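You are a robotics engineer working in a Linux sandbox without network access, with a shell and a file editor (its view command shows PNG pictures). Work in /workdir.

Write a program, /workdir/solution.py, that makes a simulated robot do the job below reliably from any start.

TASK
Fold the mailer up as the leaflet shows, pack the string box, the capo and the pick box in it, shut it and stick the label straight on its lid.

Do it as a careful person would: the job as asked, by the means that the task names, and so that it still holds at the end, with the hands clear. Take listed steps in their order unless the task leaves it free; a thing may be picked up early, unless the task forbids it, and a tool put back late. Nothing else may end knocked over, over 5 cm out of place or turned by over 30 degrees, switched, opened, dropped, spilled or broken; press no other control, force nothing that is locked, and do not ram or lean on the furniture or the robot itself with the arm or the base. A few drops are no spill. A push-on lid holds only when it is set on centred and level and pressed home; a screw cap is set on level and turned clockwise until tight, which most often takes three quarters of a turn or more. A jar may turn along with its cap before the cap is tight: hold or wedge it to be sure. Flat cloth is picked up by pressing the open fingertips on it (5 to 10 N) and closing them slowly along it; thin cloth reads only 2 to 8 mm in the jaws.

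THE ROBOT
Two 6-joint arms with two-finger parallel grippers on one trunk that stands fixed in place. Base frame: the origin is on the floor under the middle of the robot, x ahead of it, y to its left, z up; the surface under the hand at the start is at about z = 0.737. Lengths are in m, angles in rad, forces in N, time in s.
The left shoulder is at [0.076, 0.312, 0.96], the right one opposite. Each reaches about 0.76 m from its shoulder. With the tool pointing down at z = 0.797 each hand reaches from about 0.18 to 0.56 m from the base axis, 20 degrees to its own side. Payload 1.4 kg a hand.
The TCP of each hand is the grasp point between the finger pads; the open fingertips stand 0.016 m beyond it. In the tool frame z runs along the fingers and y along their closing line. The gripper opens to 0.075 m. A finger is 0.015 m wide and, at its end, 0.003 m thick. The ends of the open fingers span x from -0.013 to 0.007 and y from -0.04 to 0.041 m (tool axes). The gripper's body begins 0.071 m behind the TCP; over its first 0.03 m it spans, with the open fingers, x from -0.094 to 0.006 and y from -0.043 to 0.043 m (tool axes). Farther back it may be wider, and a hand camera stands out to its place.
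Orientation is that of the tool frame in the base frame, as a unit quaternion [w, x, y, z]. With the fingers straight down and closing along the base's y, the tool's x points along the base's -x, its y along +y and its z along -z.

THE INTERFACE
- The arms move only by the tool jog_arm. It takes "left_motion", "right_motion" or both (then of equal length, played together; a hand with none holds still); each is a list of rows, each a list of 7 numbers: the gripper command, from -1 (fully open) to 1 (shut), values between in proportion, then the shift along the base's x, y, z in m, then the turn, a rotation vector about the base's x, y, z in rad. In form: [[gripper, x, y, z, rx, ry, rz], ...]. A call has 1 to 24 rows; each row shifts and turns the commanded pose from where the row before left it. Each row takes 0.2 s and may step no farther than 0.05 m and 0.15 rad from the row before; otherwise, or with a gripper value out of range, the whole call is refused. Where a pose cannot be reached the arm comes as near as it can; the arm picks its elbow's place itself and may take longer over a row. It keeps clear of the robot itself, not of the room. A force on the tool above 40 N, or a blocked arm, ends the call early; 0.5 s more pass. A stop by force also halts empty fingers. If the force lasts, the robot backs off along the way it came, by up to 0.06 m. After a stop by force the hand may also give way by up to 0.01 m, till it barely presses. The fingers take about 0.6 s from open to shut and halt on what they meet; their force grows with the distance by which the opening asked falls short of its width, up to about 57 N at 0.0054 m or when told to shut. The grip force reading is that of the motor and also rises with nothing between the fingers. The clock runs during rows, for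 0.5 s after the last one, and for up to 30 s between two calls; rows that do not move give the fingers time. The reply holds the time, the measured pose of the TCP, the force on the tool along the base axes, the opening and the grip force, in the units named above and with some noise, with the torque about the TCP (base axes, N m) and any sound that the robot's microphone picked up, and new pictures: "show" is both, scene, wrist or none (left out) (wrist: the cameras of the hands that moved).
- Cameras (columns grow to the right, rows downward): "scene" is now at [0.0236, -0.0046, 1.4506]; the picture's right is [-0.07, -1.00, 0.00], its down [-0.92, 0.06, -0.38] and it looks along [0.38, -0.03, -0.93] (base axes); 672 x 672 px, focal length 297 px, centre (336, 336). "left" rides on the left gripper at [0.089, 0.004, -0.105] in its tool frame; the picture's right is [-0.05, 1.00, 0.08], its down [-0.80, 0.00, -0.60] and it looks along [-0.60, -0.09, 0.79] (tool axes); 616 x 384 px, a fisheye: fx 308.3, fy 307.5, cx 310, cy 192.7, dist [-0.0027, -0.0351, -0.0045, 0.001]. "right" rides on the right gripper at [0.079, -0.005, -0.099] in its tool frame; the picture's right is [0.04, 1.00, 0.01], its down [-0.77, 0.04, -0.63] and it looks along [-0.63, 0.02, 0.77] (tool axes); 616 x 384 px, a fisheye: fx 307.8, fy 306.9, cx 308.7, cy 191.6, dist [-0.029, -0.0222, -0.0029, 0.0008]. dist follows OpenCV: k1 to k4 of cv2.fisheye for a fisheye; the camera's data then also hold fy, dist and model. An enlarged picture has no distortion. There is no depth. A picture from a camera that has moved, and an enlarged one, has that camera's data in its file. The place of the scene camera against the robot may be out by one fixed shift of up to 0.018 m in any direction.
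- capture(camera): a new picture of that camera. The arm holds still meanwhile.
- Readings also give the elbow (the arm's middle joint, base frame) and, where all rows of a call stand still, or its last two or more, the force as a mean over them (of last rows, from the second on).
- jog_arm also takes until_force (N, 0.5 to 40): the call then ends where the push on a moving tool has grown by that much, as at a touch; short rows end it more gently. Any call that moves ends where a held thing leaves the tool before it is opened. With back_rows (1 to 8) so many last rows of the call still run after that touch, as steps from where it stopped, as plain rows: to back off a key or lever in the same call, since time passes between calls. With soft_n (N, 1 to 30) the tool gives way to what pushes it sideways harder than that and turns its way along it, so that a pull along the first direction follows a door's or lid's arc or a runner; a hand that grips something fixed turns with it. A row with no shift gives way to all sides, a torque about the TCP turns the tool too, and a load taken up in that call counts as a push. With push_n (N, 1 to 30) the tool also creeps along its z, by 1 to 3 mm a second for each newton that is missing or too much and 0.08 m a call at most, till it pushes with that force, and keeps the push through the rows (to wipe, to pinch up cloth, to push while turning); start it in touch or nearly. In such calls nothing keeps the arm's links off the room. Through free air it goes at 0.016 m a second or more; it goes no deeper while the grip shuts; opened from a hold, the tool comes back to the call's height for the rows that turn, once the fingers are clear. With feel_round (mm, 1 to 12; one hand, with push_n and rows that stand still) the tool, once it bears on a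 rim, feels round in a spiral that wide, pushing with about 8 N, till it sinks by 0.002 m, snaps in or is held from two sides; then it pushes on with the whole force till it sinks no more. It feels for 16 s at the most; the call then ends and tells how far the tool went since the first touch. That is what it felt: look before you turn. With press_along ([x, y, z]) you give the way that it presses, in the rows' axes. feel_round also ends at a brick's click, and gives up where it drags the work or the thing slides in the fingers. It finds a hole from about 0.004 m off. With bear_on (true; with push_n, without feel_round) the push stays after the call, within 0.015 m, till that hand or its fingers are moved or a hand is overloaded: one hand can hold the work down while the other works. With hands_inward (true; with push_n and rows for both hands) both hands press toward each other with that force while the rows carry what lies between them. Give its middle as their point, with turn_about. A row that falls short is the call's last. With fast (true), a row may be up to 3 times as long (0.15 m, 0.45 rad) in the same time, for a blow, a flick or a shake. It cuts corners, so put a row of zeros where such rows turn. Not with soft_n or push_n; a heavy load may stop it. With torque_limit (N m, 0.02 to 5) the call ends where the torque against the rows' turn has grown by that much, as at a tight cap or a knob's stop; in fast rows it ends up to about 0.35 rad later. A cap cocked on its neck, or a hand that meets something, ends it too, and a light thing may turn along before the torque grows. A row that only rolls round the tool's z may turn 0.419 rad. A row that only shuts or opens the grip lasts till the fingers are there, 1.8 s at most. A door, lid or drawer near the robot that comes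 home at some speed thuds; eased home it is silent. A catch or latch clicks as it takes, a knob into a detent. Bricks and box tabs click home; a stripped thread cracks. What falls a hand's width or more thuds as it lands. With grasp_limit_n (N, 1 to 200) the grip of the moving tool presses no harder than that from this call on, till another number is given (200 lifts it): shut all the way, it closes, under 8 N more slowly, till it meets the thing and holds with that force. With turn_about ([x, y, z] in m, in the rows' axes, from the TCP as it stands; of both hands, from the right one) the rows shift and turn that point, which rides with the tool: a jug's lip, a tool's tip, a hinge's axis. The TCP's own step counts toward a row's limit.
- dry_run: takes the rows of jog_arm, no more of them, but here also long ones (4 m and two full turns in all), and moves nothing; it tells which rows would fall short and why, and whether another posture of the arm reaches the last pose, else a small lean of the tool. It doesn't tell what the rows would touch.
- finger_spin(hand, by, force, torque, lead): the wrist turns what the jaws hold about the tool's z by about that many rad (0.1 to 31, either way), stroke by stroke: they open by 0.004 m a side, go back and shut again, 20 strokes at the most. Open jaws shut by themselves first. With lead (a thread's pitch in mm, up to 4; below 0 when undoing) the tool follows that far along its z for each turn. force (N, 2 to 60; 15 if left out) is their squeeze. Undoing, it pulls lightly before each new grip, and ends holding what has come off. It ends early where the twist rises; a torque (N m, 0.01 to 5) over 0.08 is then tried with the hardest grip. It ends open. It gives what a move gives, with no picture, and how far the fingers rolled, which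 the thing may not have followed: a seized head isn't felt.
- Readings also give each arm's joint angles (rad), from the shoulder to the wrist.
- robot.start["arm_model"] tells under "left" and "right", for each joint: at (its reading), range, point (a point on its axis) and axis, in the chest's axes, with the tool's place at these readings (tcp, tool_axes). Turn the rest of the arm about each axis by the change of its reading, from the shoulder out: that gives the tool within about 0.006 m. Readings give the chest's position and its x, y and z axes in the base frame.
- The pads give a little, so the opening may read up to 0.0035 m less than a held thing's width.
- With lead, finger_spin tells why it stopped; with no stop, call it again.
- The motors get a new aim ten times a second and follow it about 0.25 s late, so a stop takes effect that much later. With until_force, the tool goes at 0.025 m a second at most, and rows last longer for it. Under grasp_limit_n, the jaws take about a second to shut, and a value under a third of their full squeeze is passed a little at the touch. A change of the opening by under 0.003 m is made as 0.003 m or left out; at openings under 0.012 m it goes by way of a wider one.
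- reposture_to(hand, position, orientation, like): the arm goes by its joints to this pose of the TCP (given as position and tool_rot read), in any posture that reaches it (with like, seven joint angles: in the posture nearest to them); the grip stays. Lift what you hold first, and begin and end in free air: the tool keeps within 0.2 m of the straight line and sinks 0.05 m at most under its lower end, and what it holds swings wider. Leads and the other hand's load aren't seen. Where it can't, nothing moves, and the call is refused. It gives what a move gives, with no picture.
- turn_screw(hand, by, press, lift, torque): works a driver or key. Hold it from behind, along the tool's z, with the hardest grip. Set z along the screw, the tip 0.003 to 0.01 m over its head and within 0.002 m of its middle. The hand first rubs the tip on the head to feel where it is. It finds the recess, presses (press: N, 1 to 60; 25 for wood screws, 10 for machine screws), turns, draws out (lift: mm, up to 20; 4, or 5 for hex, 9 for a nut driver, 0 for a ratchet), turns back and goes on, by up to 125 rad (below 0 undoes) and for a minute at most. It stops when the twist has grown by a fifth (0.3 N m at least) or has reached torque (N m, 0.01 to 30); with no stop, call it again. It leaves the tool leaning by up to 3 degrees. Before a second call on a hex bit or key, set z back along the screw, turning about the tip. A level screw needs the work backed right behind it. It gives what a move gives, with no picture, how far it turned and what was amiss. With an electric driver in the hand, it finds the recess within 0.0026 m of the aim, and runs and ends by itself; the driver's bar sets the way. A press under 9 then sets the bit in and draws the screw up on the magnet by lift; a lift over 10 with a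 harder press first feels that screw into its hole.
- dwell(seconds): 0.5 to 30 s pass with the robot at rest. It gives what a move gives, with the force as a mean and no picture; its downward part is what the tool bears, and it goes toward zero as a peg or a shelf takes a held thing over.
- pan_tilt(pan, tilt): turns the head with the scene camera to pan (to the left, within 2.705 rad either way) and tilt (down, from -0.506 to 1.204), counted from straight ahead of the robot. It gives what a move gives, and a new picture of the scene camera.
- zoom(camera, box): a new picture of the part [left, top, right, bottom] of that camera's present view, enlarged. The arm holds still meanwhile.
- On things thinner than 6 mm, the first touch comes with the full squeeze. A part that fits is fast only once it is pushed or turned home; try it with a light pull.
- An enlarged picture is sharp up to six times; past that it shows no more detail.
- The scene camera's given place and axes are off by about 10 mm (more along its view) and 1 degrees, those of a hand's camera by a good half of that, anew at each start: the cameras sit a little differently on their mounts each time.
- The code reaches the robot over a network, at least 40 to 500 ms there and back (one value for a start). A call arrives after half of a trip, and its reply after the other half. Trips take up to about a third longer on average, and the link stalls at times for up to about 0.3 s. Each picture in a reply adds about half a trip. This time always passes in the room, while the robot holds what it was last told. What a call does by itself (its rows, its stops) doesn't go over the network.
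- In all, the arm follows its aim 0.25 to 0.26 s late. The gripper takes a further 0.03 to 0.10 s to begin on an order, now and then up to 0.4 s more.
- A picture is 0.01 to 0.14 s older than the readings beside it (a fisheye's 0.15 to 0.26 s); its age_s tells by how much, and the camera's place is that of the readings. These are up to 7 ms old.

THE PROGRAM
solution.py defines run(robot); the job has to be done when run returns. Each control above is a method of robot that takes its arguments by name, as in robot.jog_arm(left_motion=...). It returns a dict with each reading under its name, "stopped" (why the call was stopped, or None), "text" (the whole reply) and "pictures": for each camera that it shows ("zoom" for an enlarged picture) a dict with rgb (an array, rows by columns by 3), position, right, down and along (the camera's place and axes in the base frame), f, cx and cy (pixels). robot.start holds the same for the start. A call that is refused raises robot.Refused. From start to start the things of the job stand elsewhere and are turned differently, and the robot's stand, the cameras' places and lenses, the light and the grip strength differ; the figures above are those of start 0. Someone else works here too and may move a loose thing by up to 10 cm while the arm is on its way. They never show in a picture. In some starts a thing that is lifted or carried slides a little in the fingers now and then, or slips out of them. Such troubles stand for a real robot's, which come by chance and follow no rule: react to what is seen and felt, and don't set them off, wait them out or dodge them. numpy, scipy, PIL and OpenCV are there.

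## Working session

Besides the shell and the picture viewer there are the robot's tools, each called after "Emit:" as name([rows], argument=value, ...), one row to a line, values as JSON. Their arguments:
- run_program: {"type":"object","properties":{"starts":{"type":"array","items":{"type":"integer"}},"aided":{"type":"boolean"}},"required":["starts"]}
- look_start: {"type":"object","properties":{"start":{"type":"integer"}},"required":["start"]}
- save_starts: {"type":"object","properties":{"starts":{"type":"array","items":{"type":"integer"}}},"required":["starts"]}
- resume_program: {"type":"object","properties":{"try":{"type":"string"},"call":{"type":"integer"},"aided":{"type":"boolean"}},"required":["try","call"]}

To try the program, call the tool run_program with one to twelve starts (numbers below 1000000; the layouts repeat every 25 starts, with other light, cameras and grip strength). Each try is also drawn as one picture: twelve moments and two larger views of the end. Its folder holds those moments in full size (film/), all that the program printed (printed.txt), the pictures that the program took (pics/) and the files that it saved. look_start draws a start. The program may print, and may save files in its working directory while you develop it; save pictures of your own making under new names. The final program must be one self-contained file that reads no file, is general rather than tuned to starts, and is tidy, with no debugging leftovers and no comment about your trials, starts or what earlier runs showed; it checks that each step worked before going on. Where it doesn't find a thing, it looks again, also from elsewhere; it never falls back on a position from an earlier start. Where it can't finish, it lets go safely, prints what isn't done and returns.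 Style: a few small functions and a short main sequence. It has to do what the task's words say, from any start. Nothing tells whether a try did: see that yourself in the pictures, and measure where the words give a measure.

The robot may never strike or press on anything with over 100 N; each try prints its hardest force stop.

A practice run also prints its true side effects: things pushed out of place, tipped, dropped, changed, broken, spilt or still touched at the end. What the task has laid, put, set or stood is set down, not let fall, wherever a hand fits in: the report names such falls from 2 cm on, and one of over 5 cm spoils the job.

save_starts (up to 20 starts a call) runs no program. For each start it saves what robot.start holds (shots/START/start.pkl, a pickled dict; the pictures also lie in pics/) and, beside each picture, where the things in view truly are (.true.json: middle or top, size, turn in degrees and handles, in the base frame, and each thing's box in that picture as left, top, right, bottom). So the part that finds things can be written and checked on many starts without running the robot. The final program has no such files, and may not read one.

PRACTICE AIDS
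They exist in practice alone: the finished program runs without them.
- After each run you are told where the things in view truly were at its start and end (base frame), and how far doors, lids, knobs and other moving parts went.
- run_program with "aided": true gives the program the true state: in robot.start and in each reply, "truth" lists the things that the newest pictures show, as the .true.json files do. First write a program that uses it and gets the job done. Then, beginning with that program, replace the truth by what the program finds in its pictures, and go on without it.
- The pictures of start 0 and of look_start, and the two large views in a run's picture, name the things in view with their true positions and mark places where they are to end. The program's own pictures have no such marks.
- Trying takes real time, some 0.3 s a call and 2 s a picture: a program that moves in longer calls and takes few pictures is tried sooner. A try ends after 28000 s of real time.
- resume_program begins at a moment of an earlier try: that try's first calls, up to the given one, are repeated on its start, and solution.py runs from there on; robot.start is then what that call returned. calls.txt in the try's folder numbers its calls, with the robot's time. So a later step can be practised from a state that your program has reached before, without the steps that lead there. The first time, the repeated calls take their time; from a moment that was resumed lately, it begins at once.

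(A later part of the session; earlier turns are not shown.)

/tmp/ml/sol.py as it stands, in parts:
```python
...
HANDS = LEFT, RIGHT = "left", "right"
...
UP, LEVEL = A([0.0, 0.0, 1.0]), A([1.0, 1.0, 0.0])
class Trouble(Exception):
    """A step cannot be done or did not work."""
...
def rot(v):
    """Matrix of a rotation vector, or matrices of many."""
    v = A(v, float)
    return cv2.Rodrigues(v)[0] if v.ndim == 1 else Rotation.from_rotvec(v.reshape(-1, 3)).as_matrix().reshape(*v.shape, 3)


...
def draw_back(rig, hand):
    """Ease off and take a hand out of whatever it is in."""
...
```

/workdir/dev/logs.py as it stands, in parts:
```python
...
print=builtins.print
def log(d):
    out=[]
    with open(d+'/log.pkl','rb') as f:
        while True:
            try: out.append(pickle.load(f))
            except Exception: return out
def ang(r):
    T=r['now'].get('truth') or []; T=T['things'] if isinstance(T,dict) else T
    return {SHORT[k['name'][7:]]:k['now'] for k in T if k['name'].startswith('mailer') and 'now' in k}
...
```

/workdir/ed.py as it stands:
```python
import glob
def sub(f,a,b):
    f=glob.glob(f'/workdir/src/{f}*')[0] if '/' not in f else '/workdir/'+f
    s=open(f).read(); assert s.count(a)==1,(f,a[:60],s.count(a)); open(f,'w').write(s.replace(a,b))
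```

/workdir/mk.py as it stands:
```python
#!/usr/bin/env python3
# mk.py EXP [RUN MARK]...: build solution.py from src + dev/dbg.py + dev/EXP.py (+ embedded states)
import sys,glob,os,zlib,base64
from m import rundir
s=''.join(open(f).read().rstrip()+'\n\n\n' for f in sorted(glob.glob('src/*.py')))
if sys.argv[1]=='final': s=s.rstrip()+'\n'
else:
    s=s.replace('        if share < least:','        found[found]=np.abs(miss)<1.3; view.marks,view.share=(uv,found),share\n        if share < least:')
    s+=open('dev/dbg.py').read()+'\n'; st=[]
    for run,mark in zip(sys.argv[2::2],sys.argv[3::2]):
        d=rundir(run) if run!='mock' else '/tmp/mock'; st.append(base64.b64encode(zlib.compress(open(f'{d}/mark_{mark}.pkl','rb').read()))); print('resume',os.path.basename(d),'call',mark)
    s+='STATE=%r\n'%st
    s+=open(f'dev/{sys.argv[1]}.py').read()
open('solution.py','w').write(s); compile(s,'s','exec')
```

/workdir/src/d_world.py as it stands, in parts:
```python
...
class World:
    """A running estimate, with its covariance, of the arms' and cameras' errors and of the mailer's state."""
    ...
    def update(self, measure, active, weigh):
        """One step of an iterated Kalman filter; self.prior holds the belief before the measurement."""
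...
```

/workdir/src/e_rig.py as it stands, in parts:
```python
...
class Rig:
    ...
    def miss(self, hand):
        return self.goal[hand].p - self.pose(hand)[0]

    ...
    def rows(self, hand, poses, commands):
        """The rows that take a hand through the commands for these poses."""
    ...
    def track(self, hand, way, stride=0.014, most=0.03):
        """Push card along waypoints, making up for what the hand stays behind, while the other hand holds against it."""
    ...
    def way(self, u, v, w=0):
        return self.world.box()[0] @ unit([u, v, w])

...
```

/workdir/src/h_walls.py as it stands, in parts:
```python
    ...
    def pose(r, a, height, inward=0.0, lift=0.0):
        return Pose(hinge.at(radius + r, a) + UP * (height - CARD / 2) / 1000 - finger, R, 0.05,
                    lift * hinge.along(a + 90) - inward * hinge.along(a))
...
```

```bash
cd /workdir && python3 dev/lg.py 130_start126 688 740 lr lid tuck | cut -c1-175 | sed 's/stopped in row/STOP/'
```

```text
688 tuck_in  l[39 68 209] e[1 -1 2] F[2 3 1] g55 r[51 74 -3] e[-3 0 4] F[2 1 11] g0 lid=1.3 tuck=44.9 box[-1 0 2 0 t0] 
689 settle  l[40 66 209] e[0 1 2] F[0 0 0] g55 r[51 74 -3] e[-3 0 4] F[1 0 11] g0  
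690 settle  l[40 67 211] e[0 0 0] F[-1 -1 0] g55 r[51 74 -3] e[-3 0 4] F[1 0 10] g0  
691 track  l[42 59 207] e[-2 -4 -6] F[1 2 1] g55 r[51 74 -3] e[-3 0 4] F[1 1 12] g0 lid=3.3 tuck=45.9 box[-1 0 2 0 t0] 
692 track  l[43 49 200] e[-3 -2 -3] F[0 2 2] g55 r[51 74 -3] e[-3 0 4] F[2 1 11] g0 lid=7.5 tuck=50.4 box[-1 0 2 0 t0] 
693 track  l[42 38 194] e[-2 -3 -3] F[-1 1 3] g55 r[51 74 -3] e[-3 0 4] F[1 1 12] g0 lid=11.3 tuck=54.1 box[-1 0 2 0 t0] 
694 track  l[42 29 189] e[-2 -4 -3] F[0 1 3] g55 r[51 74 -3] e[-3 0 4] F[2 2 13] g0 lid=15.6 tuck=56.7 box[-1 0 2 0 t0] 
695 track  l[42 15 181] e[-2 0 0] F[-1 1 2] g55 r[51 74 -3] e[-3 0 4] F[2 0 11] g0 lid=22.4 tuck=57.0 box[-1 0 2 0 t0] 
696 track  l[41 6 170] e[-1 4 -2] F[0 -1 4] g51 r[51 74 -3] e[-3 0 4] F[1 0 11] g0 lid=26.3 tuck=66.1 box[-1 0 2 0 t0] 
697 track  l[40 -1 155] e[0 10 -1] F[-1 -1 6] g46 r[50 74 -3] e[-2 0 4] F[0 1 10] g0 lid=32.9 tuck=76.4 box[-1 3 2 1 t0] 
698 track  l[39 -2 133] e[1 14 8] F[-1 -5 6] g42 r[47 74 -3] e[1 0 4] F[-1 0 10] g0 lid=39.3 tuck=109.6 box[-1 3 2 1 t0] 
699 track  l[39 3 133] e[-2 10 3] F[-1 -5 6] g43 r[47 74 -3] e[1 0 4] F[0 2 10] g0 lid=39.2 tuck=116.1 box[-1 3 2 1 t0] 
700 tuck_in  l[36 30 133] e[4 -16 3] F[1 -1 1] g36 r[51 74 -3] e[1 0 4] F[0 1 10] g0 lid=19.4 tuck=137.3 box[2 5 4 1 t2] 
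701 track  l[39 14 125] e[2 -9 2] F[0 1 1] g36 r[51 73 -3] e[0 2 4] F[1 1 12] g0 lid=24.3 tuck=137.8 box[2 2 2 1 t0] 
702 track  l[42 2 122] e[1 -4 0] F[-1 1 2] g36 r[51 73 -3] e[0 2 4] F[1 1 11] g0 lid=26.3 tuck=138.1 box[3 -4 2 1 t0] 
703 track  l[44 -6 119] e[-1 -1 -4] F[-1 2 1] g36 r[52 73 -3] e[0 1 4] F[2 2 11] g0 lid=28.8 tuck=138.2 box[6 -11 2 0 t0] 
704 track  l[45 -10 116] e[0 -2 -7] F[-2 1 3] g36 r[51 73 -3] e[0 2 4] F[0 2 11] g0 lid=32.1 tuck=138.3 box[6 -11 2 0 t0] 
705 track  l[47 -13 111] e[-3 -4 -6] F[-1 1 2] g36 r[52 73 -3] e[0 2 4] F[0 0 12] g0 lid=35.3 tuck=138.9 box[8 -11 2 1 t0] 
706 track  l[47 -15 108] e[-3 -4 -5] F[0 2 2] g36 r[51 73 -3] e[0 2 4] F[-1 1 10] g0 lid=37.4 tuck=138.7 box[8 -11 2 1 t0] 
707 track  l[47 -16 106] e[-3 -3 -4] F[-1 0 4] g36 r[51 73 -3] e[0 2 4] F[0 1 11] g0 lid=38.8 tuck=138.7 box[8 -11 2 1 t0] 
708 track  l[47 -17 105] e[-3 -2 -2] F[0 0 3] g36 r[51 73 -3] e[0 2 4] F[1 0 11] g0 lid=39.7 tuck=138.9 box[8 -11 2 1 t0] 
709 track  l[47 -18 105] e[-2 -1 -2] F[0 1 3] g36 r[51 73 -3] e[0 2 4] F[0 0 11] g0 lid=40.0 tuck=138.9 box[8 -12 2 1 t0] 
710 tuck_in  l[49 -7 114] e[-6 -6 -10] F[-1 -1 2] g30 r[48 76 5] e[3 0 -4] F[-1 0 0] g0 lid=28.8 tuck=146.2 box[10 -16 2 0 t0] STOP 3 (left hand): the held thing lef
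711 tuck_in  l[48 -5 115] e[-5 -8 -11] F[1 0 3] g29 r[51 76 -3] e[0 0 4] F[1 0 11] g0 lid=26.7 tuck=147.7 box[10 -18 2 0 t0] 
712 tuck_in  l[48 -5 115] e[-5 -8 -11] F[0 0 2] g29 r[51 76 -3] e[0 0 4] F[1 0 13] g0  
713 track  l[50 -8 104] e[-7 -9 -12] F[-1 0 3] g29 r[51 76 -3] e[0 0 4] F[1 1 12] g0 lid=33.1 tuck=149.4 box[10 -18 2 0 t0] 
714 track  l[50 -9 101] e[-7 -9 -10] F[1 0 3] g29 r[51 76 -3] e[0 0 4] F[1 1 11] g0 lid=34.5 tuck=149.1 box[9 -18 2 0 t0] 
715 track  l[48 -10 98] e[-5 -8 -9] F[1 0 4] g29 r[51 76 -3] e[0 0 4] F[1 1 12] g0 lid=36.8 tuck=148.9 box[9 -18 2 0 t0] 
716 track  l[48 -13 96] e[-5 -6 -10] F[1 1 6] g29 r[51 76 -3] e[0 0 4] F[1 1 12] g0 lid=39.1 tuck=148.8 box[9 -19 2 0 t0] 
717 track  l[49 -15 94] e[-6 -5 -11] F[1 0 5] g29 r[51 76 -3] e[0 0 4] F[0 1 10] g0 lid=40.9 tuck=149.2 box[9 -19 2 0 t0] 
718 track  l[49 -15 92] e[-6 -6 -11] F[0 0 5] g29 r[51 76 -3] e[0 0 4] F[1 2 11] g0 lid=42.4 tuck=149.4 box[9 -19 2 0 t0] 
719 track  l[47 -15 90] e[-5 -7 -10] F[0 0 4] g29 r[51 76 -3] e[0 0 4] F[-2 0 12] g0 lid=44.2 tuck=150.1 box[9 -19 2 0 t0] 
720 track  l[48 -15 88] e[-5 -7 -10] F[2 1 6] g29 r[51 76 -3] e[0 0 4] F[0 0 11] g0 lid=45.4 tuck=150.1 box[9 -19 2 0 t0] 
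721 track  l[48 -16 87] e[-5 -6 -10] F[1 1 6] g29 r[51 76 -3] e[0 0 4] F[0 0 10] g0 lid=46.7 tuck=150.2 box[9 -19 2 0 t0] 
722 track  l[49 -17 86] e[-6 -6 -11] F[0 0 5] g29 r[51 76 -3] e[0 0 4] F[-1 -1 11] g0 lid=48.0 tuck=150.5 box[9 -19 2 0 t0] 
723 track  l[49 -18 84] e[-6 -6 -11] F[1 1 5] g29 r[51 76 -3] e[0 0 4] F[1 0 10] g0 lid=49.4 tuck=150.7 box[9 -19 2 0 t0] 
724 track  l[49 -18 83] e[-6 -6 -11] F[1 0 5] g29 r[51 76 -3] e[0 0 4] F[1 1 12] g0 lid=50.2 tuck=150.8 box[9 -19 2 0 t0] 
725 track  l[49 -18 82] e[-6 -7 -12] F[0 1 4] g29 r[51 76 -3] e[0 0 4] F[0 0 12] g0 lid=51.4 tuck=150.9 box[9 -19 2 0 t0] 
726 track  l[49 -18 82] e[-6 -7 -12] F[0 0 4] g29 r[51 76 -3] e[0 0 4] F[0 0 11] g0  
727 track  l[49 -18 82] e[-6 -7 -12] F[0 1 4] g29 r[51 76 -3] e[0 0 4] F[-1 0 12] g0  
728 track  l[49 -19 82] e[-6 -6 -11] F[0 1 5] g29 r[51 76 -3] e[0 0 4] F[0 0 12] g0 lid=51.5 tuck=150.9 box[9 -19 2 0 t0] 
729 track  l[47 -19 79] e[-4 -7 -9] F[-1 0 6] g34 r[51 76 -3] e[0 0 4] F[0 1 10] g0 lid=51.7 tuck=144.9 box[8 -19 2 0 t0] 
730 track  l[47 -18 80] e[-4 -8 -9] F[0 -1 6] g35 r[51 76 -3] e[0 0 4] F[0 0 12] g0 lid=51.1 tuck=144.8 box[8 -19 2 0 t0] 
731 track  l[48 -19 80] e[-5 -7 -9] F[0 0 5] g35 r[51 76 -3] e[0 0 4] F[0 0 11] g0  
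732 track  l[47 -19 80] e[-4 -7 -9] F[0 0 6] g35 r[51 76 -3] e[0 0 4] F[0 0 11] g0  
733 track  l[48 -19 80] e[-5 -7 -9] F[0 1 6] g35 r[51 76 -3] e[0 0 4] F[1 1 12] g0 lid=51.1 tuck=144.9 box[8 -19 2 0 t0] 
734 tuck_in  l[48 8 78] e[-5 -54 -20] F[-3 -2 21] g61 r[51 76 -3] e[0 0 4] F[-1 0 11] g0 lid=63.9 tuck=107.5 box[9 -4 28 -3 t25] 
735 tuck_in  l[39 -50 115] e[4 3 13] F[0 1 1] g60 r[47 77 5] e[3 -1 -4] F[0 1 0] g0 lid=17.5 tuck=111.5 box[0 -66 3 -2 t1] STOP 5 (left hand): the held thing left 
736 tuck_in  l[39 -48 123] e[3 2 5] F[2 0 0] g60 r[50 77 -3] e[1 -1 4] F[-1 0 12] g0 lid=17.1 tuck=104.9 box[3 -67 4 -1 t2] 
737 let_go  l[39 -49 123] e[3 2 5] F[1 1 -1] g60 r[51 77 1] e[0 -1 -3] F[1 -2 4] g0 lid=17.4 tuck=104.6 box[3 -67 4 -1 t2] 
738 let_go  l[39 -49 123] e[3 2 5] F[1 1 1] g60 r[97 97 57] e[-2 4 12] F[-1 2 -1] g0 lid=17.4 tuck=104.5 box[3 -67 4 -1 t2] 
739 travel  l[-417 -235 211] e[0 1 1] F[0 1 0] g75 r[433 -105 204] e[-3 -2 8] F[0 1 0] g75 lid=29.4 tuck=88.0 box[-211 -50 2 51 t0] 
```

```bash
cd /workdir && cat > /tmp/u1.py <<'E'
exec(open('/workdir/dev/logs.py').read())
for d in sorted(sum((glob.glob(f'/workdir/runs/{a}_*') for a in sys.argv[1:]),[])):
    if not os.path.exists(d+'/log.pkl'): continue
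    run=d[14:]; LT={}; rows=[]; M=None
    for r in log(d):
        LT.update(ang(r)); t=r['now'].get('truth') or []; t=t['things'] if isinstance(t,dict) else t
        by=[b for b in r['by'] if b.startswith('tuck_in')]
        if by and r['control']=='jog_arm' and not any(b.startswith(('set_to','settle','travel','take_hold')) for b in r['by']):
            h=max(HANDS,key=lambda h:r['pose'][h][0][2]); R=rot(UP*r['x'][World.PLACE][2])
            rows.append((by[0],r['n'],LT['lid'],LT['tuck'],(r['trim'][h]@R*1000)[1:],((r['goal'][h][0]-r['pose'][h][0])@R*1000)[1:]))
    from itertools import groupby
    G=[list(g) for k,g in groupby(rows,key=lambda r:r[0])]
    out=''
    for g in G:
        if g[0][0]==G[0][0][0]: out+=f'\n{run[:3]}/{run[9:]} {g[0][1]}'; k=0
        k+=1
        for x in g[-3:] if k==2 else g[-1:]: out+=f' {x[2]:.0f}/{x[3]:.0f}'+(f'(t{x[4][0]:.0f},{x[4][1]:.0f} e{x[5][0]:.0f},{x[5][1]:.0f})' if k in(2,3) else '')
        out+=' |'
    print(out,end='')
E
python3 /tmp/u1.py 127 128 129 130
```

```text
127/110 621 1/48 | 26/85(t-9,-9 e4,-4) 32/103(t-6,-12 e7,4) 27/124(t-0,-9 e4,7) | 23/135(t3,-3 e-4,4) | 50/132 | 44/140 | 91/89 | 91/88 | 91/88 |
128/111 729 56/71 | 55/96(t-4,-1 e4,4) 51/107(t-1,3 e4,3) 50/117(t3,5 e3,2) | 48/124(t5,7 e0,1) | 60/91 | 62/93 | 86/47 | 87/45 | 56/64 |
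128/111 775 56/64 | 56/86(t-4,-1 e-0,1) 54/97(t-4,0 e6,3) 54/102(t1,3 e1,0) | 54/106(t1,3 e0,0) | 62/82 | 63/82 | 86/50 | 87/41 | 56/64 |
128/111 818 56/64 | 56/86(t-3,0 e-2,0) 56/94(t-5,1 e6,4) 56/97(t-0,4 e1,-0) | 56/100(t1,4 e1,-0) | 62/82 | 63/82 | 86/52 | 87/42 | 57/64 |
128/111 862 57/64 | 56/85(t-4,-0 e-2,1) 55/92(t-5,0 e4,3) 54/95(t-3,3 e2,1) | 54/100(t-1,4 e1,1) | 63/82 | 64/82 | 86/52 | 87/41 | 57/64 |
128/111 904 57/64 | 58/95(t-4,-0 e4,4) 54/106(t-0,3 e5,3) 51/122(t3,6 e2,1) | 50/125(t5,7 e2,1) | 60/92 | 62/92 | 86/52 | 87/42 | 56/64 |
128/111 952 56/64 | 56/85(t-4,1 e-1,1) 54/96(t-5,2 e5,4) 53/98(t-1,5 e1,-1) | 53/101(t-1,4 e0,-1) | 62/82 | 63/82 | 86/53 | 87/43 | 58/64 |
129/111 730 56/71 | 55/99(t-3,-1 e4,4) 51/110(t0,3 e3,2) 49/119(t2,4 e3,2) | 48/124(t4,6 e1,2) | 57/114 | 59/123 | 90/90 | 91/89 | 91/89 |
130/126 688 1/45 | 33/76(t-8,-11 e10,-1) 39/110(t-0,-12 e14,8) 39/116(t11,-6 e10,3) | 19/137(t19,-3 e-16,3) | 40/139 | 27/148 | 51/145 | 64/108 | 17/105 |
130/126 806 31/88 | 35/101(t-4,-1 e3,3) 35/114(t-1,2 e2,3) 35/118(t0,4 e0,1) | 33/121(t1,5 e-1,1) | 49/128 | 51/140 | 88/93 | 91/92 | 91/92 |
130/126 887 55/90 | 56/107(t-2,-0 e4,3) 55/116(t1,3 e2,2) 54/120(t3,4 e2,2) | 52/124(t4,6 e1,0) | 54/121 | 54/132 | 90/91 | 91/91 | 91/91 |
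130/127 685 0/46 | 27/89(t-8,-9 e6,-0) 31/111(t-3,-9 e8,3) 26/123(t4,-6 e5,7) | 21/131(t8,-1 e-4,3) | 49/128 | 44/137 | 88/92 | 91/89 | 91/89 |
130/129 713 1/46 | 27/86(t-6,-10 e5,-2) 33/103(t-2,-11 e9,3) 27/123(t5,-9 e4,8) | 21/130(t8,-2 e-5,4) | 48/127 | 45/138 | 88/92 | 91/89 | 91/89 |
130/133 822 1/45 | 32/76(t-7,-9 e8,-0) 36/101(t-1,-9 e12,3) 31/120(t9,-7 e4,4) | 21/130(t12,-3 e-8,2) | 48/128 | 45/139 | 91/89 | 91/89 | 91/89 |
130/140 621 2/45 | 30/66(t-7,-9 e4,-2) 37/73(t-3,-10 e10,1) 40/100(t5,-10 e13,5) | 38/111(t15,-6 e5,2) | 60/113 | 60/122 | 91/89 | 91/89 | 91/89 |
130/141 689 2/46 | 29/83(t-8,-10 e7,-2) 36/105(t-2,-12 e13,6) 27/129(t8,-8 e1,9) | 20/138(t9,-0 e-8,6) | 44/138 | 38/145 | 88/92 | 88/92 | 89/91 |
130/142 834 2/45 | 26/81(t-8,-11 e3,-5) 33/94(t-6,-15 e10,7) 32/119(t1,-10 e5,5) | 28/124(t5,-6 e2,3) | 49/128 | 44/138 | 89/91 | 91/89 | 91/89 |
130/144 802 1/45 | 25/71(t-5,-5 e3,-2) 28/91(t-3,-6 e7,-1) 34/113(t2,-7 e8,2) | 23/129(t9,-5 e-4,5) | 50/124 | 47/134 | 88/91 | 91/89 | 91/89 |
130/147 755 1/46 | 35/100(t-2,-30 e1,-12) 46/101(t-1,-30 e5,-4) 71/104(t3,-30 e20,34) | 57/120(t19,-2 e9,16) | 71/101 | 70/109 | 89/90 | 91/88 | 91/88 |
130/149 659 2/47 | 28/83(t-10,-14 e6,-2) 36/105(t-5,-16 e12,7) 31/122(t4,-10 e6,6) | 23/130(t9,-6 e-4,3) | 49/131 | 44/141 | 89/91 | 91/89 | 91/89 |
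```

```bash
cd /workdir && cat > /tmp/u2.py <<'E'
exec(open('/workdir/dev/logs.py').read())
from itertools import groupby
for d in sorted(sum((glob.glob(f'/workdir/runs/{a}_*') for a in sys.argv[1:]),[])):
    if not os.path.exists(d+'/log.pkl'): continue
    run=d[14:]; rows=[]
    for r in log(d):
        by=[b for b in r['by'] if b.startswith('tuck_in')]
        if by and r['control']=='jog_arm' and not any(b.startswith(('set_to','settle','travel','take_hold')) for b in r['by']):
            h=max(HANDS,key=lambda h:r['pose'][h][0][2]); R=rot(UP*r['x'][World.PLACE][2])
            rows.append((by[0],r['n'],r['goal'][h][0]@R*1000,r['pose'][h][0]@R*1000))
    G=[list(g) for k,g in groupby(rows,key=lambda r:r[0])]
    for i in range(0,len(G)-7,8):
        g=G[i:i+8]
        print(run,g[0][0][1],'lower n',len(g[3]),'left',(g[4][-1][2]-g[3][-1][3]).round(),'home n',len(g[5]),'left',(g[6][-1][2]-g[5][-1][3]).round())
E
python3 /tmp/u2.py 127 129 130; grep -n "track(" src/*.py
```

```text
127_start110 621 lower n 7 left [-4.  5. -1.] home n 16 left [-3. -0. -3.]
129_start111 730 lower n 4 left [-1.  1.  1.] home n 9 left [ 0. -4. -1.]
130_start126 688 lower n 9 left [-3.  3. -1.] home n 21 left [ -5. -27. -22.]
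130_start126 806 lower n 6 left [-1.  2. -0.] home n 9 left [ 1. -0. -1.]
130_start126 887 lower n 3 left [ 1.  2. -1.] home n 12 left [ 0. -2. -1.]
130_start127 685 lower n 6 left [-2.  2.  1.] home n 9 left [ 0. -4. -1.]
130_start129 713 lower n 6 left [1. 2. 0.] home n 9 left [-3. -2. -1.]
130_start133 822 lower n 6 left [-1.  3. -1.] home n 9 left [ 0. -1.  1.]
130_start140 621 lower n 4 left [-3.  3.  1.] home n 13 left [ 2. -4.  0.]
130_start141 689 lower n 7 left [-4.  4. -1.] home n 16 left [-2. -0. -2.]
130_start142 834 lower n 7 left [-2.  3.  0.] home n 9 left [ 3. -4. -2.]
130_start144 802 lower n 5 left [-1.  6.  2.] home n 9 left [-1. -1. -1.]
130_start147 755 lower n 4 left [1. 6. 3.] home n 11 left [ 0. -8. -2.]
130_start149 659 lower n 7 left [-1.  4.  1.] home n 9 left [ 5. -3. -2.]
src/e_rig.py:165:    def track(self, hand, way, stride=0.014, most=0.03):
src/h_walls.py:121:    rig.track(LEFT, way.push)
src/h_walls.py:177:    rig.track(LEFT, way.press)
src/i_sides.py:139:        rig.track(hand, way.stand)
src/k_lid.py:88:    rig.track(hand, way.push, 0.016)
src/k_lid.py:93:    rig.track(hand, way.lower)
src/k_lid.py:97:    rig.track(hand, way.insert + way.home)
```

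```bash
cd /workdir && cat > /tmp/e2.py <<'E'
from ed import sub
sub('k_', '''def tuck_in(rig):
''', '''def lead_lid(rig, hand, way):
    rig.track(hand, way)
    if np.linalg.norm(way[-1].p - rig.pose(hand)[0]) > 0.015:
        draw_back(rig, hand)
        raise Trouble("the lid catches on its way down")


def tuck_in(rig):
''')
sub('k_', '''    rig.track(hand, way.push, 0.016)
''', '''    rig.track(hand, way.push, 0.016)
    rig.trim[hand] /= 2
''')
sub('k_', '''    rig.track(hand, way.lower)
    if np.linalg.norm(rig.miss(hand)) > 0.01:
        raise Trouble("the lid catches on a wall")
''', '''    lead_lid(rig, hand, way.lower)
''')
sub('k_', '''    rig.track(hand, way.insert + way.home)
''', '''    lead_lid(rig, hand, way.insert + way.home)
''')
E
PYTHONPATH=. python3 /tmp/e2.py; cat src/h_walls.py src/i_sides.py
```

```text
# ---------------------------------------------------------------- front and back walls

FORE = {"front": -1, "back": 1}
FINGER_EDGES = np.concatenate([np.linspace(b[k], b[k + 4], 12) for b in hand_blocks(0)[:2] for k in range(12)])


def prise_way(hinge, radius, angle, lean, camera, grip):
    """One finger's pad presses on a flat panel's cut edge and takes it up by friction."""
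    R = hinge.tool(84, lean, camera)
    finger = R[:, 1] * np.sign(R[:, 1] @ hinge.flat) * 0.025 - UP * 0.006 * abs(np.sin(rad(lean)))

    def pose(r, a, height, inward=0.0, lift=0.0):
        return Pose(hinge.at(radius + r, a) + UP * (height - CARD / 2) / 1000 - finger, R, 0.05,
                    lift * hinge.along(a + 90) - inward * hinge.along(a))
    return [pose(7, 0, 22), pose(4, 0, 4), pose(4, 0, -4), pose(4, 0, -2, 0, -3.5), pose(-1, 0, -2, grip, -3.5), pose(-1, 0, 7, grip, 1)] + [
        pose(-1, a, 0, grip, 1) for a in (*range(17, angle, 13), angle)]


def prise(rig, hand, way):
    """Take a flat panel up by its edge. A finger that slips over the edge shoots inward."""
    grip = way[4].force * LEVEL
    rig.move({hand: way[:2]}, step=0.012)
    rig.settle(hand, within=0.0012)
    rig.push(hand, way[2:4], step=0.004)
    rig.push(hand, way[4:5], step=0.004, wait=2)
    rig.push(hand, way[5:6], step=0.004)
    if -rig.miss(hand) @ unit(grip) > 0.004 + 0.0006 * np.linalg.norm(grip):
        rig.push(hand, way[:1], step=0.012)
        raise Trouble("a flap does not come up from the table")
    rig.push(hand, way[6:], step=0.01, wait=7)
    rig.trim[hand] *= 0


def pinch(rig, hand, way, step=0.012):
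    rig.move({hand: way}, step=step, wait=4, grasp_limit_n=200)
    if rig.gap(hand) < 0.001:
        raise Trouble("the fingers close on nothing")


def bear_down(rig, hand):
    """Press on till a hand is as low as it is meant to be, and give the crease time to set."""
    for _ in range(4):
        rig.trim[hand] += 1.5 * np.clip(rig.miss(hand), -0.005, 0) * UP
        rig.move({hand: [rig.goal[hand]]})
    rig.call("dwell", seconds=3)
    rig.trim[hand] *= 0


def sweeping(hinge, radius, angle, R, depth, out, force=0.0):
    """The pose in which shut fingers push a panel round its crease, reaching behind it by depth past the edge that faces out."""
    hull = FINGER_EDGES @ R.T * 1000
    behind = hull[hull @ out < depth] @ hinge.along(angle + 90)
    return Pose(hinge.at(radius, angle, -behind.max()), R, 0.0, force * hinge.along(angle + 90))


def side_leans(rig, hand, tilts, ways):
    """Tool axes for a hand that leans toward its own side of the mailer, or by these ways round from there toward the front."""
    s = SIDE[hand]
    return A([leaning(rig.way(s * np.cos(way), -np.sin(way)), tilt, -s * roll) for tilt, way, roll in product(tilts, rad(ways), range(-80, 121, 20))])


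def best_chains(leans, stages):
    """The cheapest ways to lean through the stages of a push, given each lean's cost at each, with little turning in between."""
    turning = 8 * (3 - np.einsum("aij,bij->ab", leans, leans))
    total, chains = np.zeros(len(leans)), np.zeros((len(leans), 0), int)
    for costs in stages:
        chains = np.c_[chains[(total + turning).argmin(1)], :len(leans)]
        total = (total + turning).min(1) + np.minimum(costs, 1000)
    return chains[total.argsort()[:25]]


def tip_options(rig, wall):
    """Ways to prise a left ear up, take it by its faces, tip its wall up with it and press it flat again."""
    name, f = wall[0] + "earL", FORE[wall]
    hinge, edge, ear = crease(rig, wall, 0), crease(rig, name, 82 * f), crease(rig, name, 87 * f)
    for slant, lean, camera, lift in product((-8, 0, 8), (-24, -12, 0, 12, 24), (1, -1), (44, 54)):
        R, up = ear.tool(56, lean, camera), prise_way(edge, 57.2, 56, slant, camera, 3.5)
        under = [ear.pushing(r, 0, R, 0.07).moved(UP * h) for r, h in ((70, 0.03), (63, 0.004), (45, 0.004))]
        grip = Pose(ear.at(25, 56), R)
        top = hinge.turned(grip, lift)
        down = [Pose(rig.at(-u, f * v, w), up[0].R) for u, v, w in ((128, 58, 70), (132, 64, 30), (138, 69, 4))]
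        lying = rig.world.angle(name) < 12
        yield (slant / 5) ** 2 + abs(lean) / 20 + (54 - lift) / 5, Way(
            prise=up * lying, off=[up[-1].eased(rig.way(-1, 0, 1) * 0.015)] * lying + under[:1], pinch=under[1:] + [grip],
            lift=[hinge.turned(grip, lift / 2), top], leave=[top.back(0.045, gap=0.04), down[0]], flatten=down[1:] + [down[2].moved(force=-2 * UP)])


def tip_wall(rig, wall):
    world, ear = rig.world, wall[0] + "earL"
    spots = [(abs(u - 10) / 30 + (50 - v) / 20, u, FORE[wall] * v) for u in (-10, 20, 50, 80) for v in (30, 48)]
    way = set_to(rig, FOR_WALLS, LEFT, lambda: ((tip_options(rig, wall), world.card([ear, wall, "outerL"])),
                                                (pin_options(rig, spots, 12), world.card(**{wall: 54}))))
    if way.prise:
        prise(rig, LEFT, way.prise)
    rig.push(LEFT, way.off, step=0.015)
    pinch(rig, LEFT, way.pinch, 0.01)
    rig.move({LEFT: way.lift}, step=0.008, turn=0.08, wait=14)
    rig.move({LEFT: [way.lift[-1].moved(gap=0.04)]}, wait=1)
    rig.move({LEFT: way.leave}, step=0.025)
    rig.move({LEFT: way.flatten}, step=0.012, wait=5)
    rig.move({LEFT: way.flatten[::-1]}, step=0.015)
    world.expect(**{wall: 18, ear: 9})


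def front_options(rig):
    """Ways to push the front wall up and over with one open finger."""
    angles = np.linspace(rig.world.angle("front"), 160, 11)
    for u, lean, camera, first in product((26, 45), (-30, -15, 0, 15, 30), (1, -1), (62, 72)):
        wall = crease(rig, "front", -u)
        push = [wall.pushing(55, a, wall.tool(np.interp(a, (20, 110), (first, 90)), lean, camera), 0.035, 12, 4.5 * (a > angles[0])) for a in angles]
        near = [push[0].moved(rig.way(0, -1) * 0.012 + UP * h) for h in (0.045, 0)]
        yield (lean / 25) ** 2 + (first - 62 + u - 26) / 10, Way(near=near, push=push)


def fold_front(rig):
    world = rig.world
    spots = [(abs(u - 10) / 30 + abs(v - 10) / 20, u, v) for u in (-10, 15, 40) for v in (10, 25)]
    way = set_to(rig, FOR_WALLS, LEFT, lambda: ((front_options(rig), world.card(["front", "fearL", "fearR"])),
                                                (pin_options(rig, spots, 18), world.card(front=145))))
    rig.move({LEFT: way.near}, step=0.015)
    rig.track(LEFT, way.push)
    bear_down(rig, LEFT)
    upright = min(way.push, key=lambda pose: abs(rig.local(pose.p)[1] + 48))
    back = [pose.eased() for pose in way.push[::-1] if rig.local(pose.p)[1] >= rig.local(upright.p)[1]]
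    rig.push(LEFT, back + [upright.eased(UP * 0.04)], step=0.015)
    world.expect(front=85)


def lid_raise_options(rig):
    """Ways to take the lid, and the back wall with it, up by a finger behind its wing."""
    start, table = rig.world.angle("back"), rig.at(0, 0, 3)[2]
    for near, far, tilt, first in product((-0.6, -0.35, -0.1), (-0.1, 0.1), (60, 70), (54, 64)):
        push = []
        for angle in (start - 3, *np.linspace(start + 10, 106, 6)):
            toward, lean, u, radius, force = (np.interp(angle, (start, 45, 70, 100), values) for values in (
                (near, near / 2, far, far), (first, 80, 75, tilt), (113, 110, 103, 96), (130, 130, 125, 120), (0, 2, 2, 2)))
            pose = sweeping(crease(rig, "back", -u), radius, angle, tilted(rig, (-1, toward), lean, (0, -1)), 133 - u, rig.way(-1, 0), force)
            push.append(pose.moved(UP * max(0, table - pose.p[2])))
        yield (64 - first) / 5 - 2 * near - 4 * far, Way(
            near=[push[0].moved(rig.way(-1, 0, 0.8) * 0.06), push[0].moved(rig.way(-1, 0, 0.2) * 0.03), push[0]], push=push[1:],
            leave=[push[-2].eased(), push[-4].eased(), push[-4].eased(rig.way(-1, 0) * 0.055)])


def raise_lid(rig):
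    world = rig.world
    spots = [((u / 35) ** 2 + abs(v - 10) / 20, u, v) for u in (20, 55, 85, 130) for v in (10, -15)]
    way = set_to(rig, FOR_WALLS, LEFT, lambda: ((lid_raise_options(rig), world.card(["back", "lid", "tuck", "wingL", "bearL"])),
                                                (pin_options(rig, spots, 20), world.card(back=106))))
    rig.move({LEFT: way.near}, step=0.015)
    rig.move({LEFT: way.push}, step=0.015, wait=18)
    rig.move({LEFT: way.leave}, step=0.025)
    world.expect(back=55)


def lid_over_options(rig):
    """Ways to lay the standing lid over the floor, by a finger that slides from behind its tuck flap down to the wall, and to let it up again."""
    start, out, leans = rig.world.angle("back"), rig.way(-1, 0), side_leans(rig, LEFT, range(10, 81, 10), range(-45, 46, 15))
    stages = [(start - 5, 190, 56), ((start + 80) / 2, 190, 56), (90, 185, 56), (103, 170, 56), (113, 145, 56), (121, 115, 54), (127, 85, 50),
              (132, 60, 45), (141, 58, 45), (151, 58, 45), (162, 58, 45), (125, 62, 50), (112, 105, 56), (98, 150, 56), (78, 185, 56)]
    poses = [[sweeping(wall, radius, angle, R, 27, out, 1.5 * angle / radius * (k > 0)) for R in leans]
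             for k, (angle, radius, u) in enumerate(stages) for wall in [crease(rig, "back", -u)]]
    costs = A([rig.rate(LEFT, [(0, [pose]) for pose in stage], rig.world.card(stages=1, back=angle, lid=3))[0] for stage, (angle, _, _) in zip(poses, stages)])
    for chain in best_chains(leans, costs):
        way = [stage[k] for stage, k in zip(poses, chain)]
        yield costs[range(len(chain)), chain].mean(), Way(
            near=[way[0].moved(out * 0.05), way[0]], push=way[1:3], press=way[3:11],
            leave=[pose.eased() for pose in way[9:7:-1] + way[11:]] + [way[-1].eased(out * 0.05)])


def lay_lid_over(rig):
    world = rig.world
    spots = [(abs(u - 186) / 15 + abs(v) / 20, u, v) for u in (175, 186, 200) for v in (0, -25)]
    way = set_to(rig, FOR_WALLS, LEFT, lambda: ((lid_over_options(rig), world.card(["back", "lid", "tuck", "wingL", "wingR", "bearL", "bearR"])),
                                                (pin_options(rig, spots, 24), world.card(back=156))))
    rig.move({LEFT: way.near}, step=0.015)
    rig.move({LEFT: way.push}, step=0.02)
    rig.track(LEFT, way.press)
    bear_down(rig, LEFT)
    rig.push(LEFT, way.leave, step=0.02)
    world.expect(back=88)


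def raise_wall(rig, wall, least):
    """Card springs back, so a wall is folded nearly flat over the floor to stay upright."""
    def step(_):
        if rig.world.angle(wall) < 10:
            tip_wall(rig, wall)
        elif wall == "front":
            fold_front(rig)
        elif rig.world.angle(wall) < 40:
            raise_lid(rig)
        else:
            lay_lid_over(rig)

    def stands(tries):
        ears = range(-42, 15, 4) if rig.world.angle(wall) > 60 else range(0, 50, 4)     # folding a wall over bends its ears back
        look(rig, {wall: np.arange(0, 106, 1.5)}, {wall[0] + "earL": ears}, {wall[0] + "earR": [a for a in ears if a < 15]})
        return rig.world.angle(wall) > least - 1.5 * tries
    if rig.world.angle(wall) < least:
        persist(rig, f"raising the {wall} wall", step, stands, 8)
# ---------------------------------------------------------------- ears and side walls

def ear_options(rig, hand, wall, peak):
    """Ways to push an ear of a standing wall round with the shut fingertips, low down so that the wall is not bent back."""
    name, leans = wall[0] + "ear" + END[hand], side_leans(rig, hand, range(8, 65, 8), range(-60, 121, 20))
    ear, upward, card = crease(rig, name, 72 * FORE[wall]), crease(rig, wall, 0).along(rig.world.angle(wall)), rig.world.card([name], **{wall: 92})
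    stages, angles = [], np.linspace(rig.world.angle(name) - 16, peak, 14)
    for k, angle in enumerate(angles):
        overhang = (ear.along(angle + 90) @ leans @ FINGER_EDGES[FINGER_EDGES[:, 2] > -0.045].T).max(1)
        dislikes = 2 * (1 + leans[:, 2, 2]) + short(-overhang, -0.006, 0.003 if angle > 140 else 0.007)
        poses = [sweeping(ear, 43, angle, R, 35, upward).moved(UP * 0.006 * max(np.sin(rad(angle)), 0)) for R in leans]
        stages.append([(dislike, [pose.back(0.06), pose.back(0.03)] * (k == 0) + [pose]) for dislike, pose in zip(dislikes, poses)])
    for chain in best_chains(leans, [rig.rate(hand, stage, card)[0] for stage in stages]):
        dislikes, pushes = zip(*[stage[k] for stage, k in zip(stages, chain)])
        push, flush = sum(pushes, []), 2 + (angles < 16).sum()
        yield sum(dislikes) / 4, Way(straighten=push[:flush], push=push[flush:],
                                     leave=[pose.moved(UP * 0.005) for pose in push[-2:-5:-1]] + [push[-4].back(0.06)])


def hold_for_side(rig, hand, force):
    """The plan by which the other hand holds the mailer while this one works at its side."""
    other = OTHER[hand]
    if rig.world.angle("outer" + END[other]) > 80:
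        return wall_grip_options(rig, other, 22), rig.world.card(side_parts(other))
    return pin_options(rig, [(abs(u - 40) / 30, SIDE[other] * u, -4) for u in (25, 40, 58)], force), rig.world.card(lid=rig.world.angle("lid") + 8)


def fold_ear(rig, hand, wall):
    world, ear = rig.world, wall[0] + "ear" + END[hand]

    def step(tries):
        way = set_to(rig, FOR_SIDES, hand, lambda: ((ear_options(rig, hand, wall, 170 + 4 * tries), world.card([ear])), hold_for_side(rig, hand, 16)))
        rig.move({hand: way.straighten}, step=0.015, wait=9)
        rig.move({hand: way.push}, step=0.012, wait=10 + 10 * tries)
        rig.move({hand: way.leave}, step=0.02)
        world.expect(**{ear: 90})

    def is_in(tries):
        look(rig, {ear: range(-42, 121, 3)})
        return world.angle(ear) > 82 - 3 * tries
    persist(rig, f"folding the {hand} {wall} ear in", step, is_in)


def side_lift_options(rig, hand):
    """Ways to loosen a side flap from the table, curl it up, bend its inner wall over, take that by the faces and lift the outer wall with it."""
    s, outer = SIDE[hand], crease(rig, "outer" + END[hand], -8)
    lying = rig.world.angle("top" + END[hand]) < 20
    for slant, lean, camera in product((-8, 0, 8), (0, 12, 24, 32), (s, -s)):
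        def held(angle, direction, radius=25, gap=0.0, force=0.0):
            return Pose(outer.next(55, angle).at(radius, direction), outer.tool(direction, s * lean, camera), gap, force * outer.along(angle + 90))

        def behind(direction, radius=59.6, overlap=16, angle=0, gap=0.0, force=0.0):
            return outer.next(55, angle).pushing(radius, direction, outer.tool(72, s * lean, camera), gap, overlap, force)
        up = prise_way(outer, 114.6, 20, slant, camera, 11)[:6] + [
            prise_way(outer.next(55, 7), 59.6, a, np.interp(a, (20, 80), (slant, s * lean)), camera, grip)[-1]
            for a, grip in ((10, 9), (30, 7), (48, 5.5), (65, 4.5), (80, 3.5), (93, 2.5))]
        yield (slant / 5) ** 2 + lean / 20, Way(
            loosen=prise_way(outer, 114.6, 8, slant, camera, 5) * lying, prise=up * lying, catch=[held(0, 80, 30, 0.05), held(0, 80, 30)] * lying,
            under=[held(0, 80, 30, 0.06)] * lying + [held(0, 80, 80, 0.06), behind(55, 82, 0), behind(30, 82, 0), behind(9, 69, 0), behind(26, overlap=15)],
            bend=[behind(a, angle=lift, force=1.8) for a, lift in ((45, 7), (75, 7), (100, 6), (120, 4), (140, 1), (155, 0), (168, 0))],
            over=[behind(a) for a in (150, 120, 90, 60)] + [held(0, 80, 80), held(0, 88, 75, 0.06), held(0, 88, gap=0.06)], pinch=[held(0, 88)],
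            lift=[held(20, 94, force=4.5), held(42, 98, force=4.5), held(62, 102, force=4)],
            leave=[held(34, 100), held(30, 100, gap=0.04), held(30, 92, 75, OPEN)])


def lift_side(rig, hand):
    world, flap = rig.world, side_parts(hand)[:3]
    way = set_to(rig, FOR_SIDES, hand, lambda: ((side_lift_options(rig, hand), world.card(flap)), hold_for_side(rig, hand, 18)))
    if way.prise:
        prise(rig, hand, way.loosen)
        prise(rig, hand, way.prise)
        pinch(rig, hand, way.catch)
    rig.push(hand, way.under, step=0.02)
    rig.push(hand, way.bend, step=0.012, wait=18)
    rig.push(hand, way.over, step=0.02)
    pinch(rig, hand, way.pinch)
    rig.push(hand, way.lift, step=0.01, wait=16)
    rig.push(hand, way.leave, step=0.012)
    world.expect(**dict(zip(flap, (28, 66, 0))))


def side_roll_options(rig, hand):
    """Ways to stand a side wall up with one finger, tip its inner wall over with the other and squeeze it home."""
    s, start = SIDE[hand], rig.world.angle("outer" + END[hand])
    for place, lean, camera in product((-6, -16), (12, 20, 28), (s, -s)):
        outer = crease(rig, "outer" + END[hand], place)

        def fork(angle, tool, gap=OPEN, overlap=12, force=3.5, length=56):
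            return outer.pushing(length, angle, outer.tool(tool, s * lean, camera), max(gap, 0.0094), overlap, force).moved(gap=gap)
        yield (lean / 25) ** 2 - (place + 6) / 20, Way(
            near=[fork(start, 85, OPEN, -30, 0, 75), fork(start - 6, 65, OPEN, -15, 0, 66), fork(start - 10, 55, OPEN, 8, 0)],
            stand=[fork(max(angle, start + 3), tool) for angle, tool in ((35, 52), (55, 46), (72, 40), (85, 36))],
            roll=[fork(*pose, 2.5 if start < 45 else 4) for pose in (
                (84, 36, 0.04, 12), (84, 55, 0.04, 13), (84, 72, 0.04, 16), (85, 84, 0.044, 22), (86, 90, 0.044, 32), (87, 90, 0.04, 42))],
            home=[fork(88, 90, 0, 42, 1), fork(90, 93, 0, 50, 0)],
            leave=[fork(90, 90, gap, overlap, 0).moved(outer.flat * out) for gap, overlap, out in (
                (0.03, 48, 0.008), (0.04, 20, 0.015), (0.07, -20, 0.035), (0.07, -70, 0.035))])


def roll_in(rig, hand, way):
    """Tip the inner wall over into the mailer. If it comes to lie on the ears, let these spring back and do it again."""
    for _ in range(4):
        rig.move({hand: way}, step=0.008, wait=2)
        if -0.033 < rig.miss(hand)[2] < -0.022:
            rig.move({hand: [way[-1].moved(-0.014 * UP), way[-1]]}, step=0.005)
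        if rig.miss(hand)[2] > -0.028:
            return
        rig.move({hand: way[::-1]}, step=0.012)
    raise Trouble("the inner wall does not go in over the ears")


def press_home(rig, hand, squeeze, deep):
    """Work the inner wall in over the ears, then stroke it down till its tabs click into the floor."""
    hold = rig.goal[OTHER[hand]]
    for _ in range(8):
        rig.trim[hand] = np.clip(rig.trim[hand] + rig.miss(hand), -0.012, 0) * UP
        rig.move({hand: [rig.goal[hand]], OTHER[hand]: [hold.moved(force=0.8 * hold.force * UP)]}, wait=1)
        with suppress(Trouble):
            rig.move({hand: [squeeze]}, step=0.008, wait=4, grasp_limit_n=200)
        gap = rig.gap(hand)
        if gap < 0.012:
            rig.trim[hand] *= 0
            rig.move({hand: [squeeze, deep.moved(force=-18 * UP)]}, step=0.012, wait=4, grasp_limit_n=22)
            rig.move({hand: [deep]}, step=0.015)
            if rig.heard("click"):
                return
        rig.move({hand: [squeeze.moved(gap=min(gap + 0.016, OPEN))]}, step=0.008, wait=1, grasp_limit_n=200)


def roll_side(rig, hand):
    """Roll a side wall up, unless it stands already, and lock it."""
    world, flap = rig.world, side_parts(hand)
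    way = set_to(rig, FOR_SIDES, hand, lambda: ((side_roll_options(rig, hand), world.card(flap)), hold_for_side(rig, hand, 18)))
    rig.sounds = ""
    if world.angle(flap[0]) > 80:
        rig.move({hand: way.leave[2:0:-1] + [way.home[0].moved(gap=0.04)]}, step=0.015)
    else:
        rig.move({hand: way.near}, step=0.02)
        rig.track(hand, way.stand)
        rig.trim[hand] *= 0
        roll_in(rig, hand, way.roll)
    world.expect(**dict(zip(flap, (90, 84, 96))))
    press_home(rig, hand, *way.home)
    rig.trim[hand] *= 0
    rig.move({hand: way.leave[:1]}, wait=3, grasp_limit_n=200)
    rig.move({hand: way.leave}, step=0.02)


def fold_side(rig, hand):
    world = rig.world
    outer, top, inner = side_parts(hand)[:3]

    def step(_):
        bent = world.angle(outer) > 80 or world.angle(outer) > 15 and world.angle(top) + world.angle(inner) > 45
        (roll_side if bent else lift_side)(rig, hand)

    def is_locked(_):
        look(rig, {outer: range(0, 96, 5), top: range(0, 91, 6), inner: (0, 96)})
        return world.angle(outer) > 80 and rig.heard("click")
    persist(rig, f"folding the {hand} side wall", step, is_locked, 9)
    world.fix(front=89, back=89, **{outer: 90, top: 84, inner: 96, "fear" + END[hand]: 90, "bear" + END[hand]: 90})
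```

```bash
cd /workdir && ./mk.py all && mkdir -p /tmp/ml && cp solution.py /tmp/ml/sol.py && (SOL=/tmp/ml/sol.py timeout 560 python3 dev/mock.py 11 2>&1 | tail -4 | cut -c1-200)
```

```text
484 sticking the label on: the arms have no room for a move
488   best 0 r[  0  38 115] t0@-180 c@-128
497 END ok t=909 real 161 cpu 162 MB 291
mock calls 497 t 908.8999999999988
```

```bash
cd /workdir && ls /tmp/mock* -d; tail -22 /tmp/mock/trace.txt | cut -c1-200; cat allmock; sed -n 1,200p dev/mock.py | grep -n "label\|miss\|def " | cut -c1-170
```

```text
/tmp/mock
#!/bin/sh
mkdir -p /tmp/ml; cp solution.py /tmp/ml/sol.py
seq ${1:-0} ${2:-24} | OMP_NUM_THREADS=1 OPENBLAS_NUM_THREADS=1 xargs -P2 -I{} sh -c 'SOL=/tmp/ml/sol.py python3 dev/mock.py {} > /tmp/ml/{}.txt 2>&1'
8:    def __init__(s,n):
15:    def resume(s,d):
17:    def reply(s,text=''):
19:    def jog_arm(s,left_motion=None,right_motion=None,**k):
35:    def __getattr__(s,n): return lambda **k:s.reply()tail: cannot open '/tmp/mock/trace.txt' for reading: No such file or directory
```

```bash
cd /workdir && (./allmock 11 12; tail -24 /tmp/ml/11.txt | cut -c1-200; tail -8 /tmp/ml/12.txt | cut -c1-200)
```

```text
404 - folding the lid's tuck flap 0 t=728
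404   plan 6 1s l[  0  66 251] t42@179 c@-179 | r[128 109  19] t52@9 c@-85
419 - shutting the lid 0 t=760
419   plan 10 1s l[ 40  98 261] t35@-167 c@174 | r[128 109  19] t52@9 c@-85
454 - sticking the label on 0 t=804
454   best 8 r[383 -51 101] t54@-132 c@-31
454   here inf -> goal (0.43 -0.14 -82) dislike 11
454   MOVE to (0.430 -0.125 -82) crowd [0. 0. 0. 0. 0.]
454   best 3 l[-144    5   72] t30@150 c@-30 | r[144   5  72] t30@-30 c@-93
463   MOVE to (0.430 -0.140 -82) crowd [0. 0. 0. 0. 0.]
463   best 4 l[-144    5   72] t30@142 c@-38 | r[144   5  72] t30@-38 c@-101
472   plan 51 9s r[ 17 -11 179] t54@-120 c@-19 | l[17 25 75] t55@172 c@-116
472    why r 0 cost 3.9 d0.0 slack 641@9/4 table 55@7/23 robot 20@9/25 card 12@7/23 | [ 17 -24  82] t54@-120 c@-19
472    why l 0 cost 2.3 d0.0 slack 656@0/2 table 56@1/2 card -0@1/2 | [17 25 54] t55@172 c@-116
481   best 53 r[ 17 -11 179] t54@-120 c@-19 | l[17 25 75] t55@172 c@-116
481    why r 0 cost 3.9 d0.0 slack 641@9/4 table 55@7/23 robot 20@9/25 card 12@7/23 | [ 17 -24  82] t54@-120 c@-19
481    why l 0 cost 4.8 d2.5 slack 656@0/2 table 56@1/2 card -0@1/2 | [17 25 54] t55@172 c@-116
484   no plan travel
484    why l 0 cost 0.0 d0.0 slack 275@0/3 table 77@22/2 card 21@22/2 | [-391  150  147] t30@-141 c@-81
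484    why l 1 cost 0.0 d0.0 slack 275@0/3 table 77@22/2 card 21@22/2 | [-391  150  147] t30@-141 c@-81
484 sticking the label on: the arms have no room for a move
488   best 0 r[  0  38 115] t0@-180 c@-128
497 END ok t=909 real 159 cpu 158 MB 290
mock calls 497 t 908.8999999999988
438   here 231 -> goal (0.43 -0.00 -74) dislike 5
438   MOVE to (0.430 -0.000 -74) crowd [0. 0. 0. 0. 0.]
438   best 3 l[-144    5   72] t30@150 c@-30 | r[144   5  72] t30@-30 c@-64
447   plan 4 5s r[ 17 -11 179] t50@-90 c@-0 | l[17 25 75] t43@164 c@-129
456   best 5 r[ 17 -11 179] t50@-90 c@-0 | l[17 25 75] t43@164 c@-129
469   best 0 l[  0  38 115] t15@-166 c@133
480 END ok t=854 real 175 cpu 174 MB 296
mock calls 480 t 853.5999999999996
```

```bash
cd /workdir && grep -h -A7 "sticking the label on" runs/1[23]*/trace.txt | grep " plan " | awk '{print $3}' | sort -n | tr '\n' ' '; echo; grep -A9 "sticking the label on" runs/130_start126/trace.txt | grep "plan\|why\|best" | tail -8 | cut -c1-170; cat src/a_geo.py | sed -n 1,74p
```

```text
0 0 0 0 0 0 plan plan plan plan plan plan 1 1 1 1 1 1 1 1 1 2 2 2 2 2 2 2 2 2 2 2 2 3 3 3 4 4 4 4 4 5 5 5 5 8 8 11 11 11 11 11 15 46 
921   best 0 r[184 165 100] t55@-81 c@9
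921   best 3 l[-144    5   72] t30@155 c@-25 | r[144   5  72] t30@-25 c@-115
933   plan 2 7s r[ 17 -11 179] t50@-90 c@-0 | l[17 25 75] t55@165 c@-123
941   best 0 l[  0 -50 115] t0@-180 c@135
950   best 0 r[305  59 100] t55@-100 c@-10
950   plan 2 0s r[ 17 -11 179] t50@-90 c@-0 | l[17 25 75] t55@166 c@-123
959   best 4 r[ 17 -11 179] t50@-90 c@-0 | l[17 25 75] t55@165 c@-123
976   best 0 l[  0  38 115] t0@-180 c@135
import re
from contextlib import suppress
from functools import cached_property, partial
from itertools import product
from typing import NamedTuple

import cv2
import numpy as np
from scipy.ndimage import grey_erosion, map_coordinates
from scipy.spatial import cKDTree
from scipy.spatial.transform import Rotation

A = np.array
rad = np.radians
HANDS = LEFT, RIGHT = "left", "right"
SIDE = {LEFT: -1, RIGHT: 1}
OTHER = {LEFT: RIGHT, RIGHT: LEFT}
UP, LEVEL = A([0.0, 0.0, 1.0]), A([1.0, 1.0, 0.0])


class Trouble(Exception):
    """A step cannot be done or did not work."""


class Doubt(Trouble):
    """A thing may have been moved; nothing has been tried yet."""


# ---------------------------------------------------------------- geometry

def unit(v):
    v = A(v, float)
    return v / np.linalg.norm(v, axis=-1, keepdims=True)


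def short(value, wanted, scale):
    """A cost for falling short of what is wanted."""
    return (np.maximum(wanted - value, 0) / scale) ** 2


def rot(v):
    """Matrix of a rotation vector, or matrices of many."""
    v = A(v, float)
    return cv2.Rodrigues(v)[0] if v.ndim == 1 else Rotation.from_rotvec(v.reshape(-1, 3)).as_matrix().reshape(*v.shape, 3)


def rotvec(R):
    return cv2.Rodrigues(R)[0].ravel()


def motion(a, b):
    """The rigid motion (R, t) from one place (x, y, yaw) on the table to another."""
    R = rot(UP * (b - a))
    return R, (b - R @ a) * LEVEL


def frame(z, x=None, y=None):
    """Tool axes with the fingers along z and x (or else y) as near as may be to the way given."""
    z = unit(z)
    x = np.cross(y, z) if x is None else A(x, float)
    x = unit(x - z * (x @ z))
    return np.stack([x, np.cross(z, x), z], 1)


DOWN = frame([0, 0, -1], x=[-1, 0, 0])


def leaning(toward, tilt, roll):
    """Tool axes for a hand whose body leans by tilt toward a level direction, its camera rolled away from the robot."""
    return rot(np.cross(UP, unit(toward)) * rad(tilt)) @ rot(UP * rad(roll)) @ DOWN


LEANS = [(tilt, leaning([np.cos(toward), np.sin(toward), 0], tilt, roll)) for tilt in (0, 15, 30, 43, 55)
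         for toward in rad(np.arange(0, 360 if tilt else 1, 30)) for roll in range(-120, 121, 30)]
```

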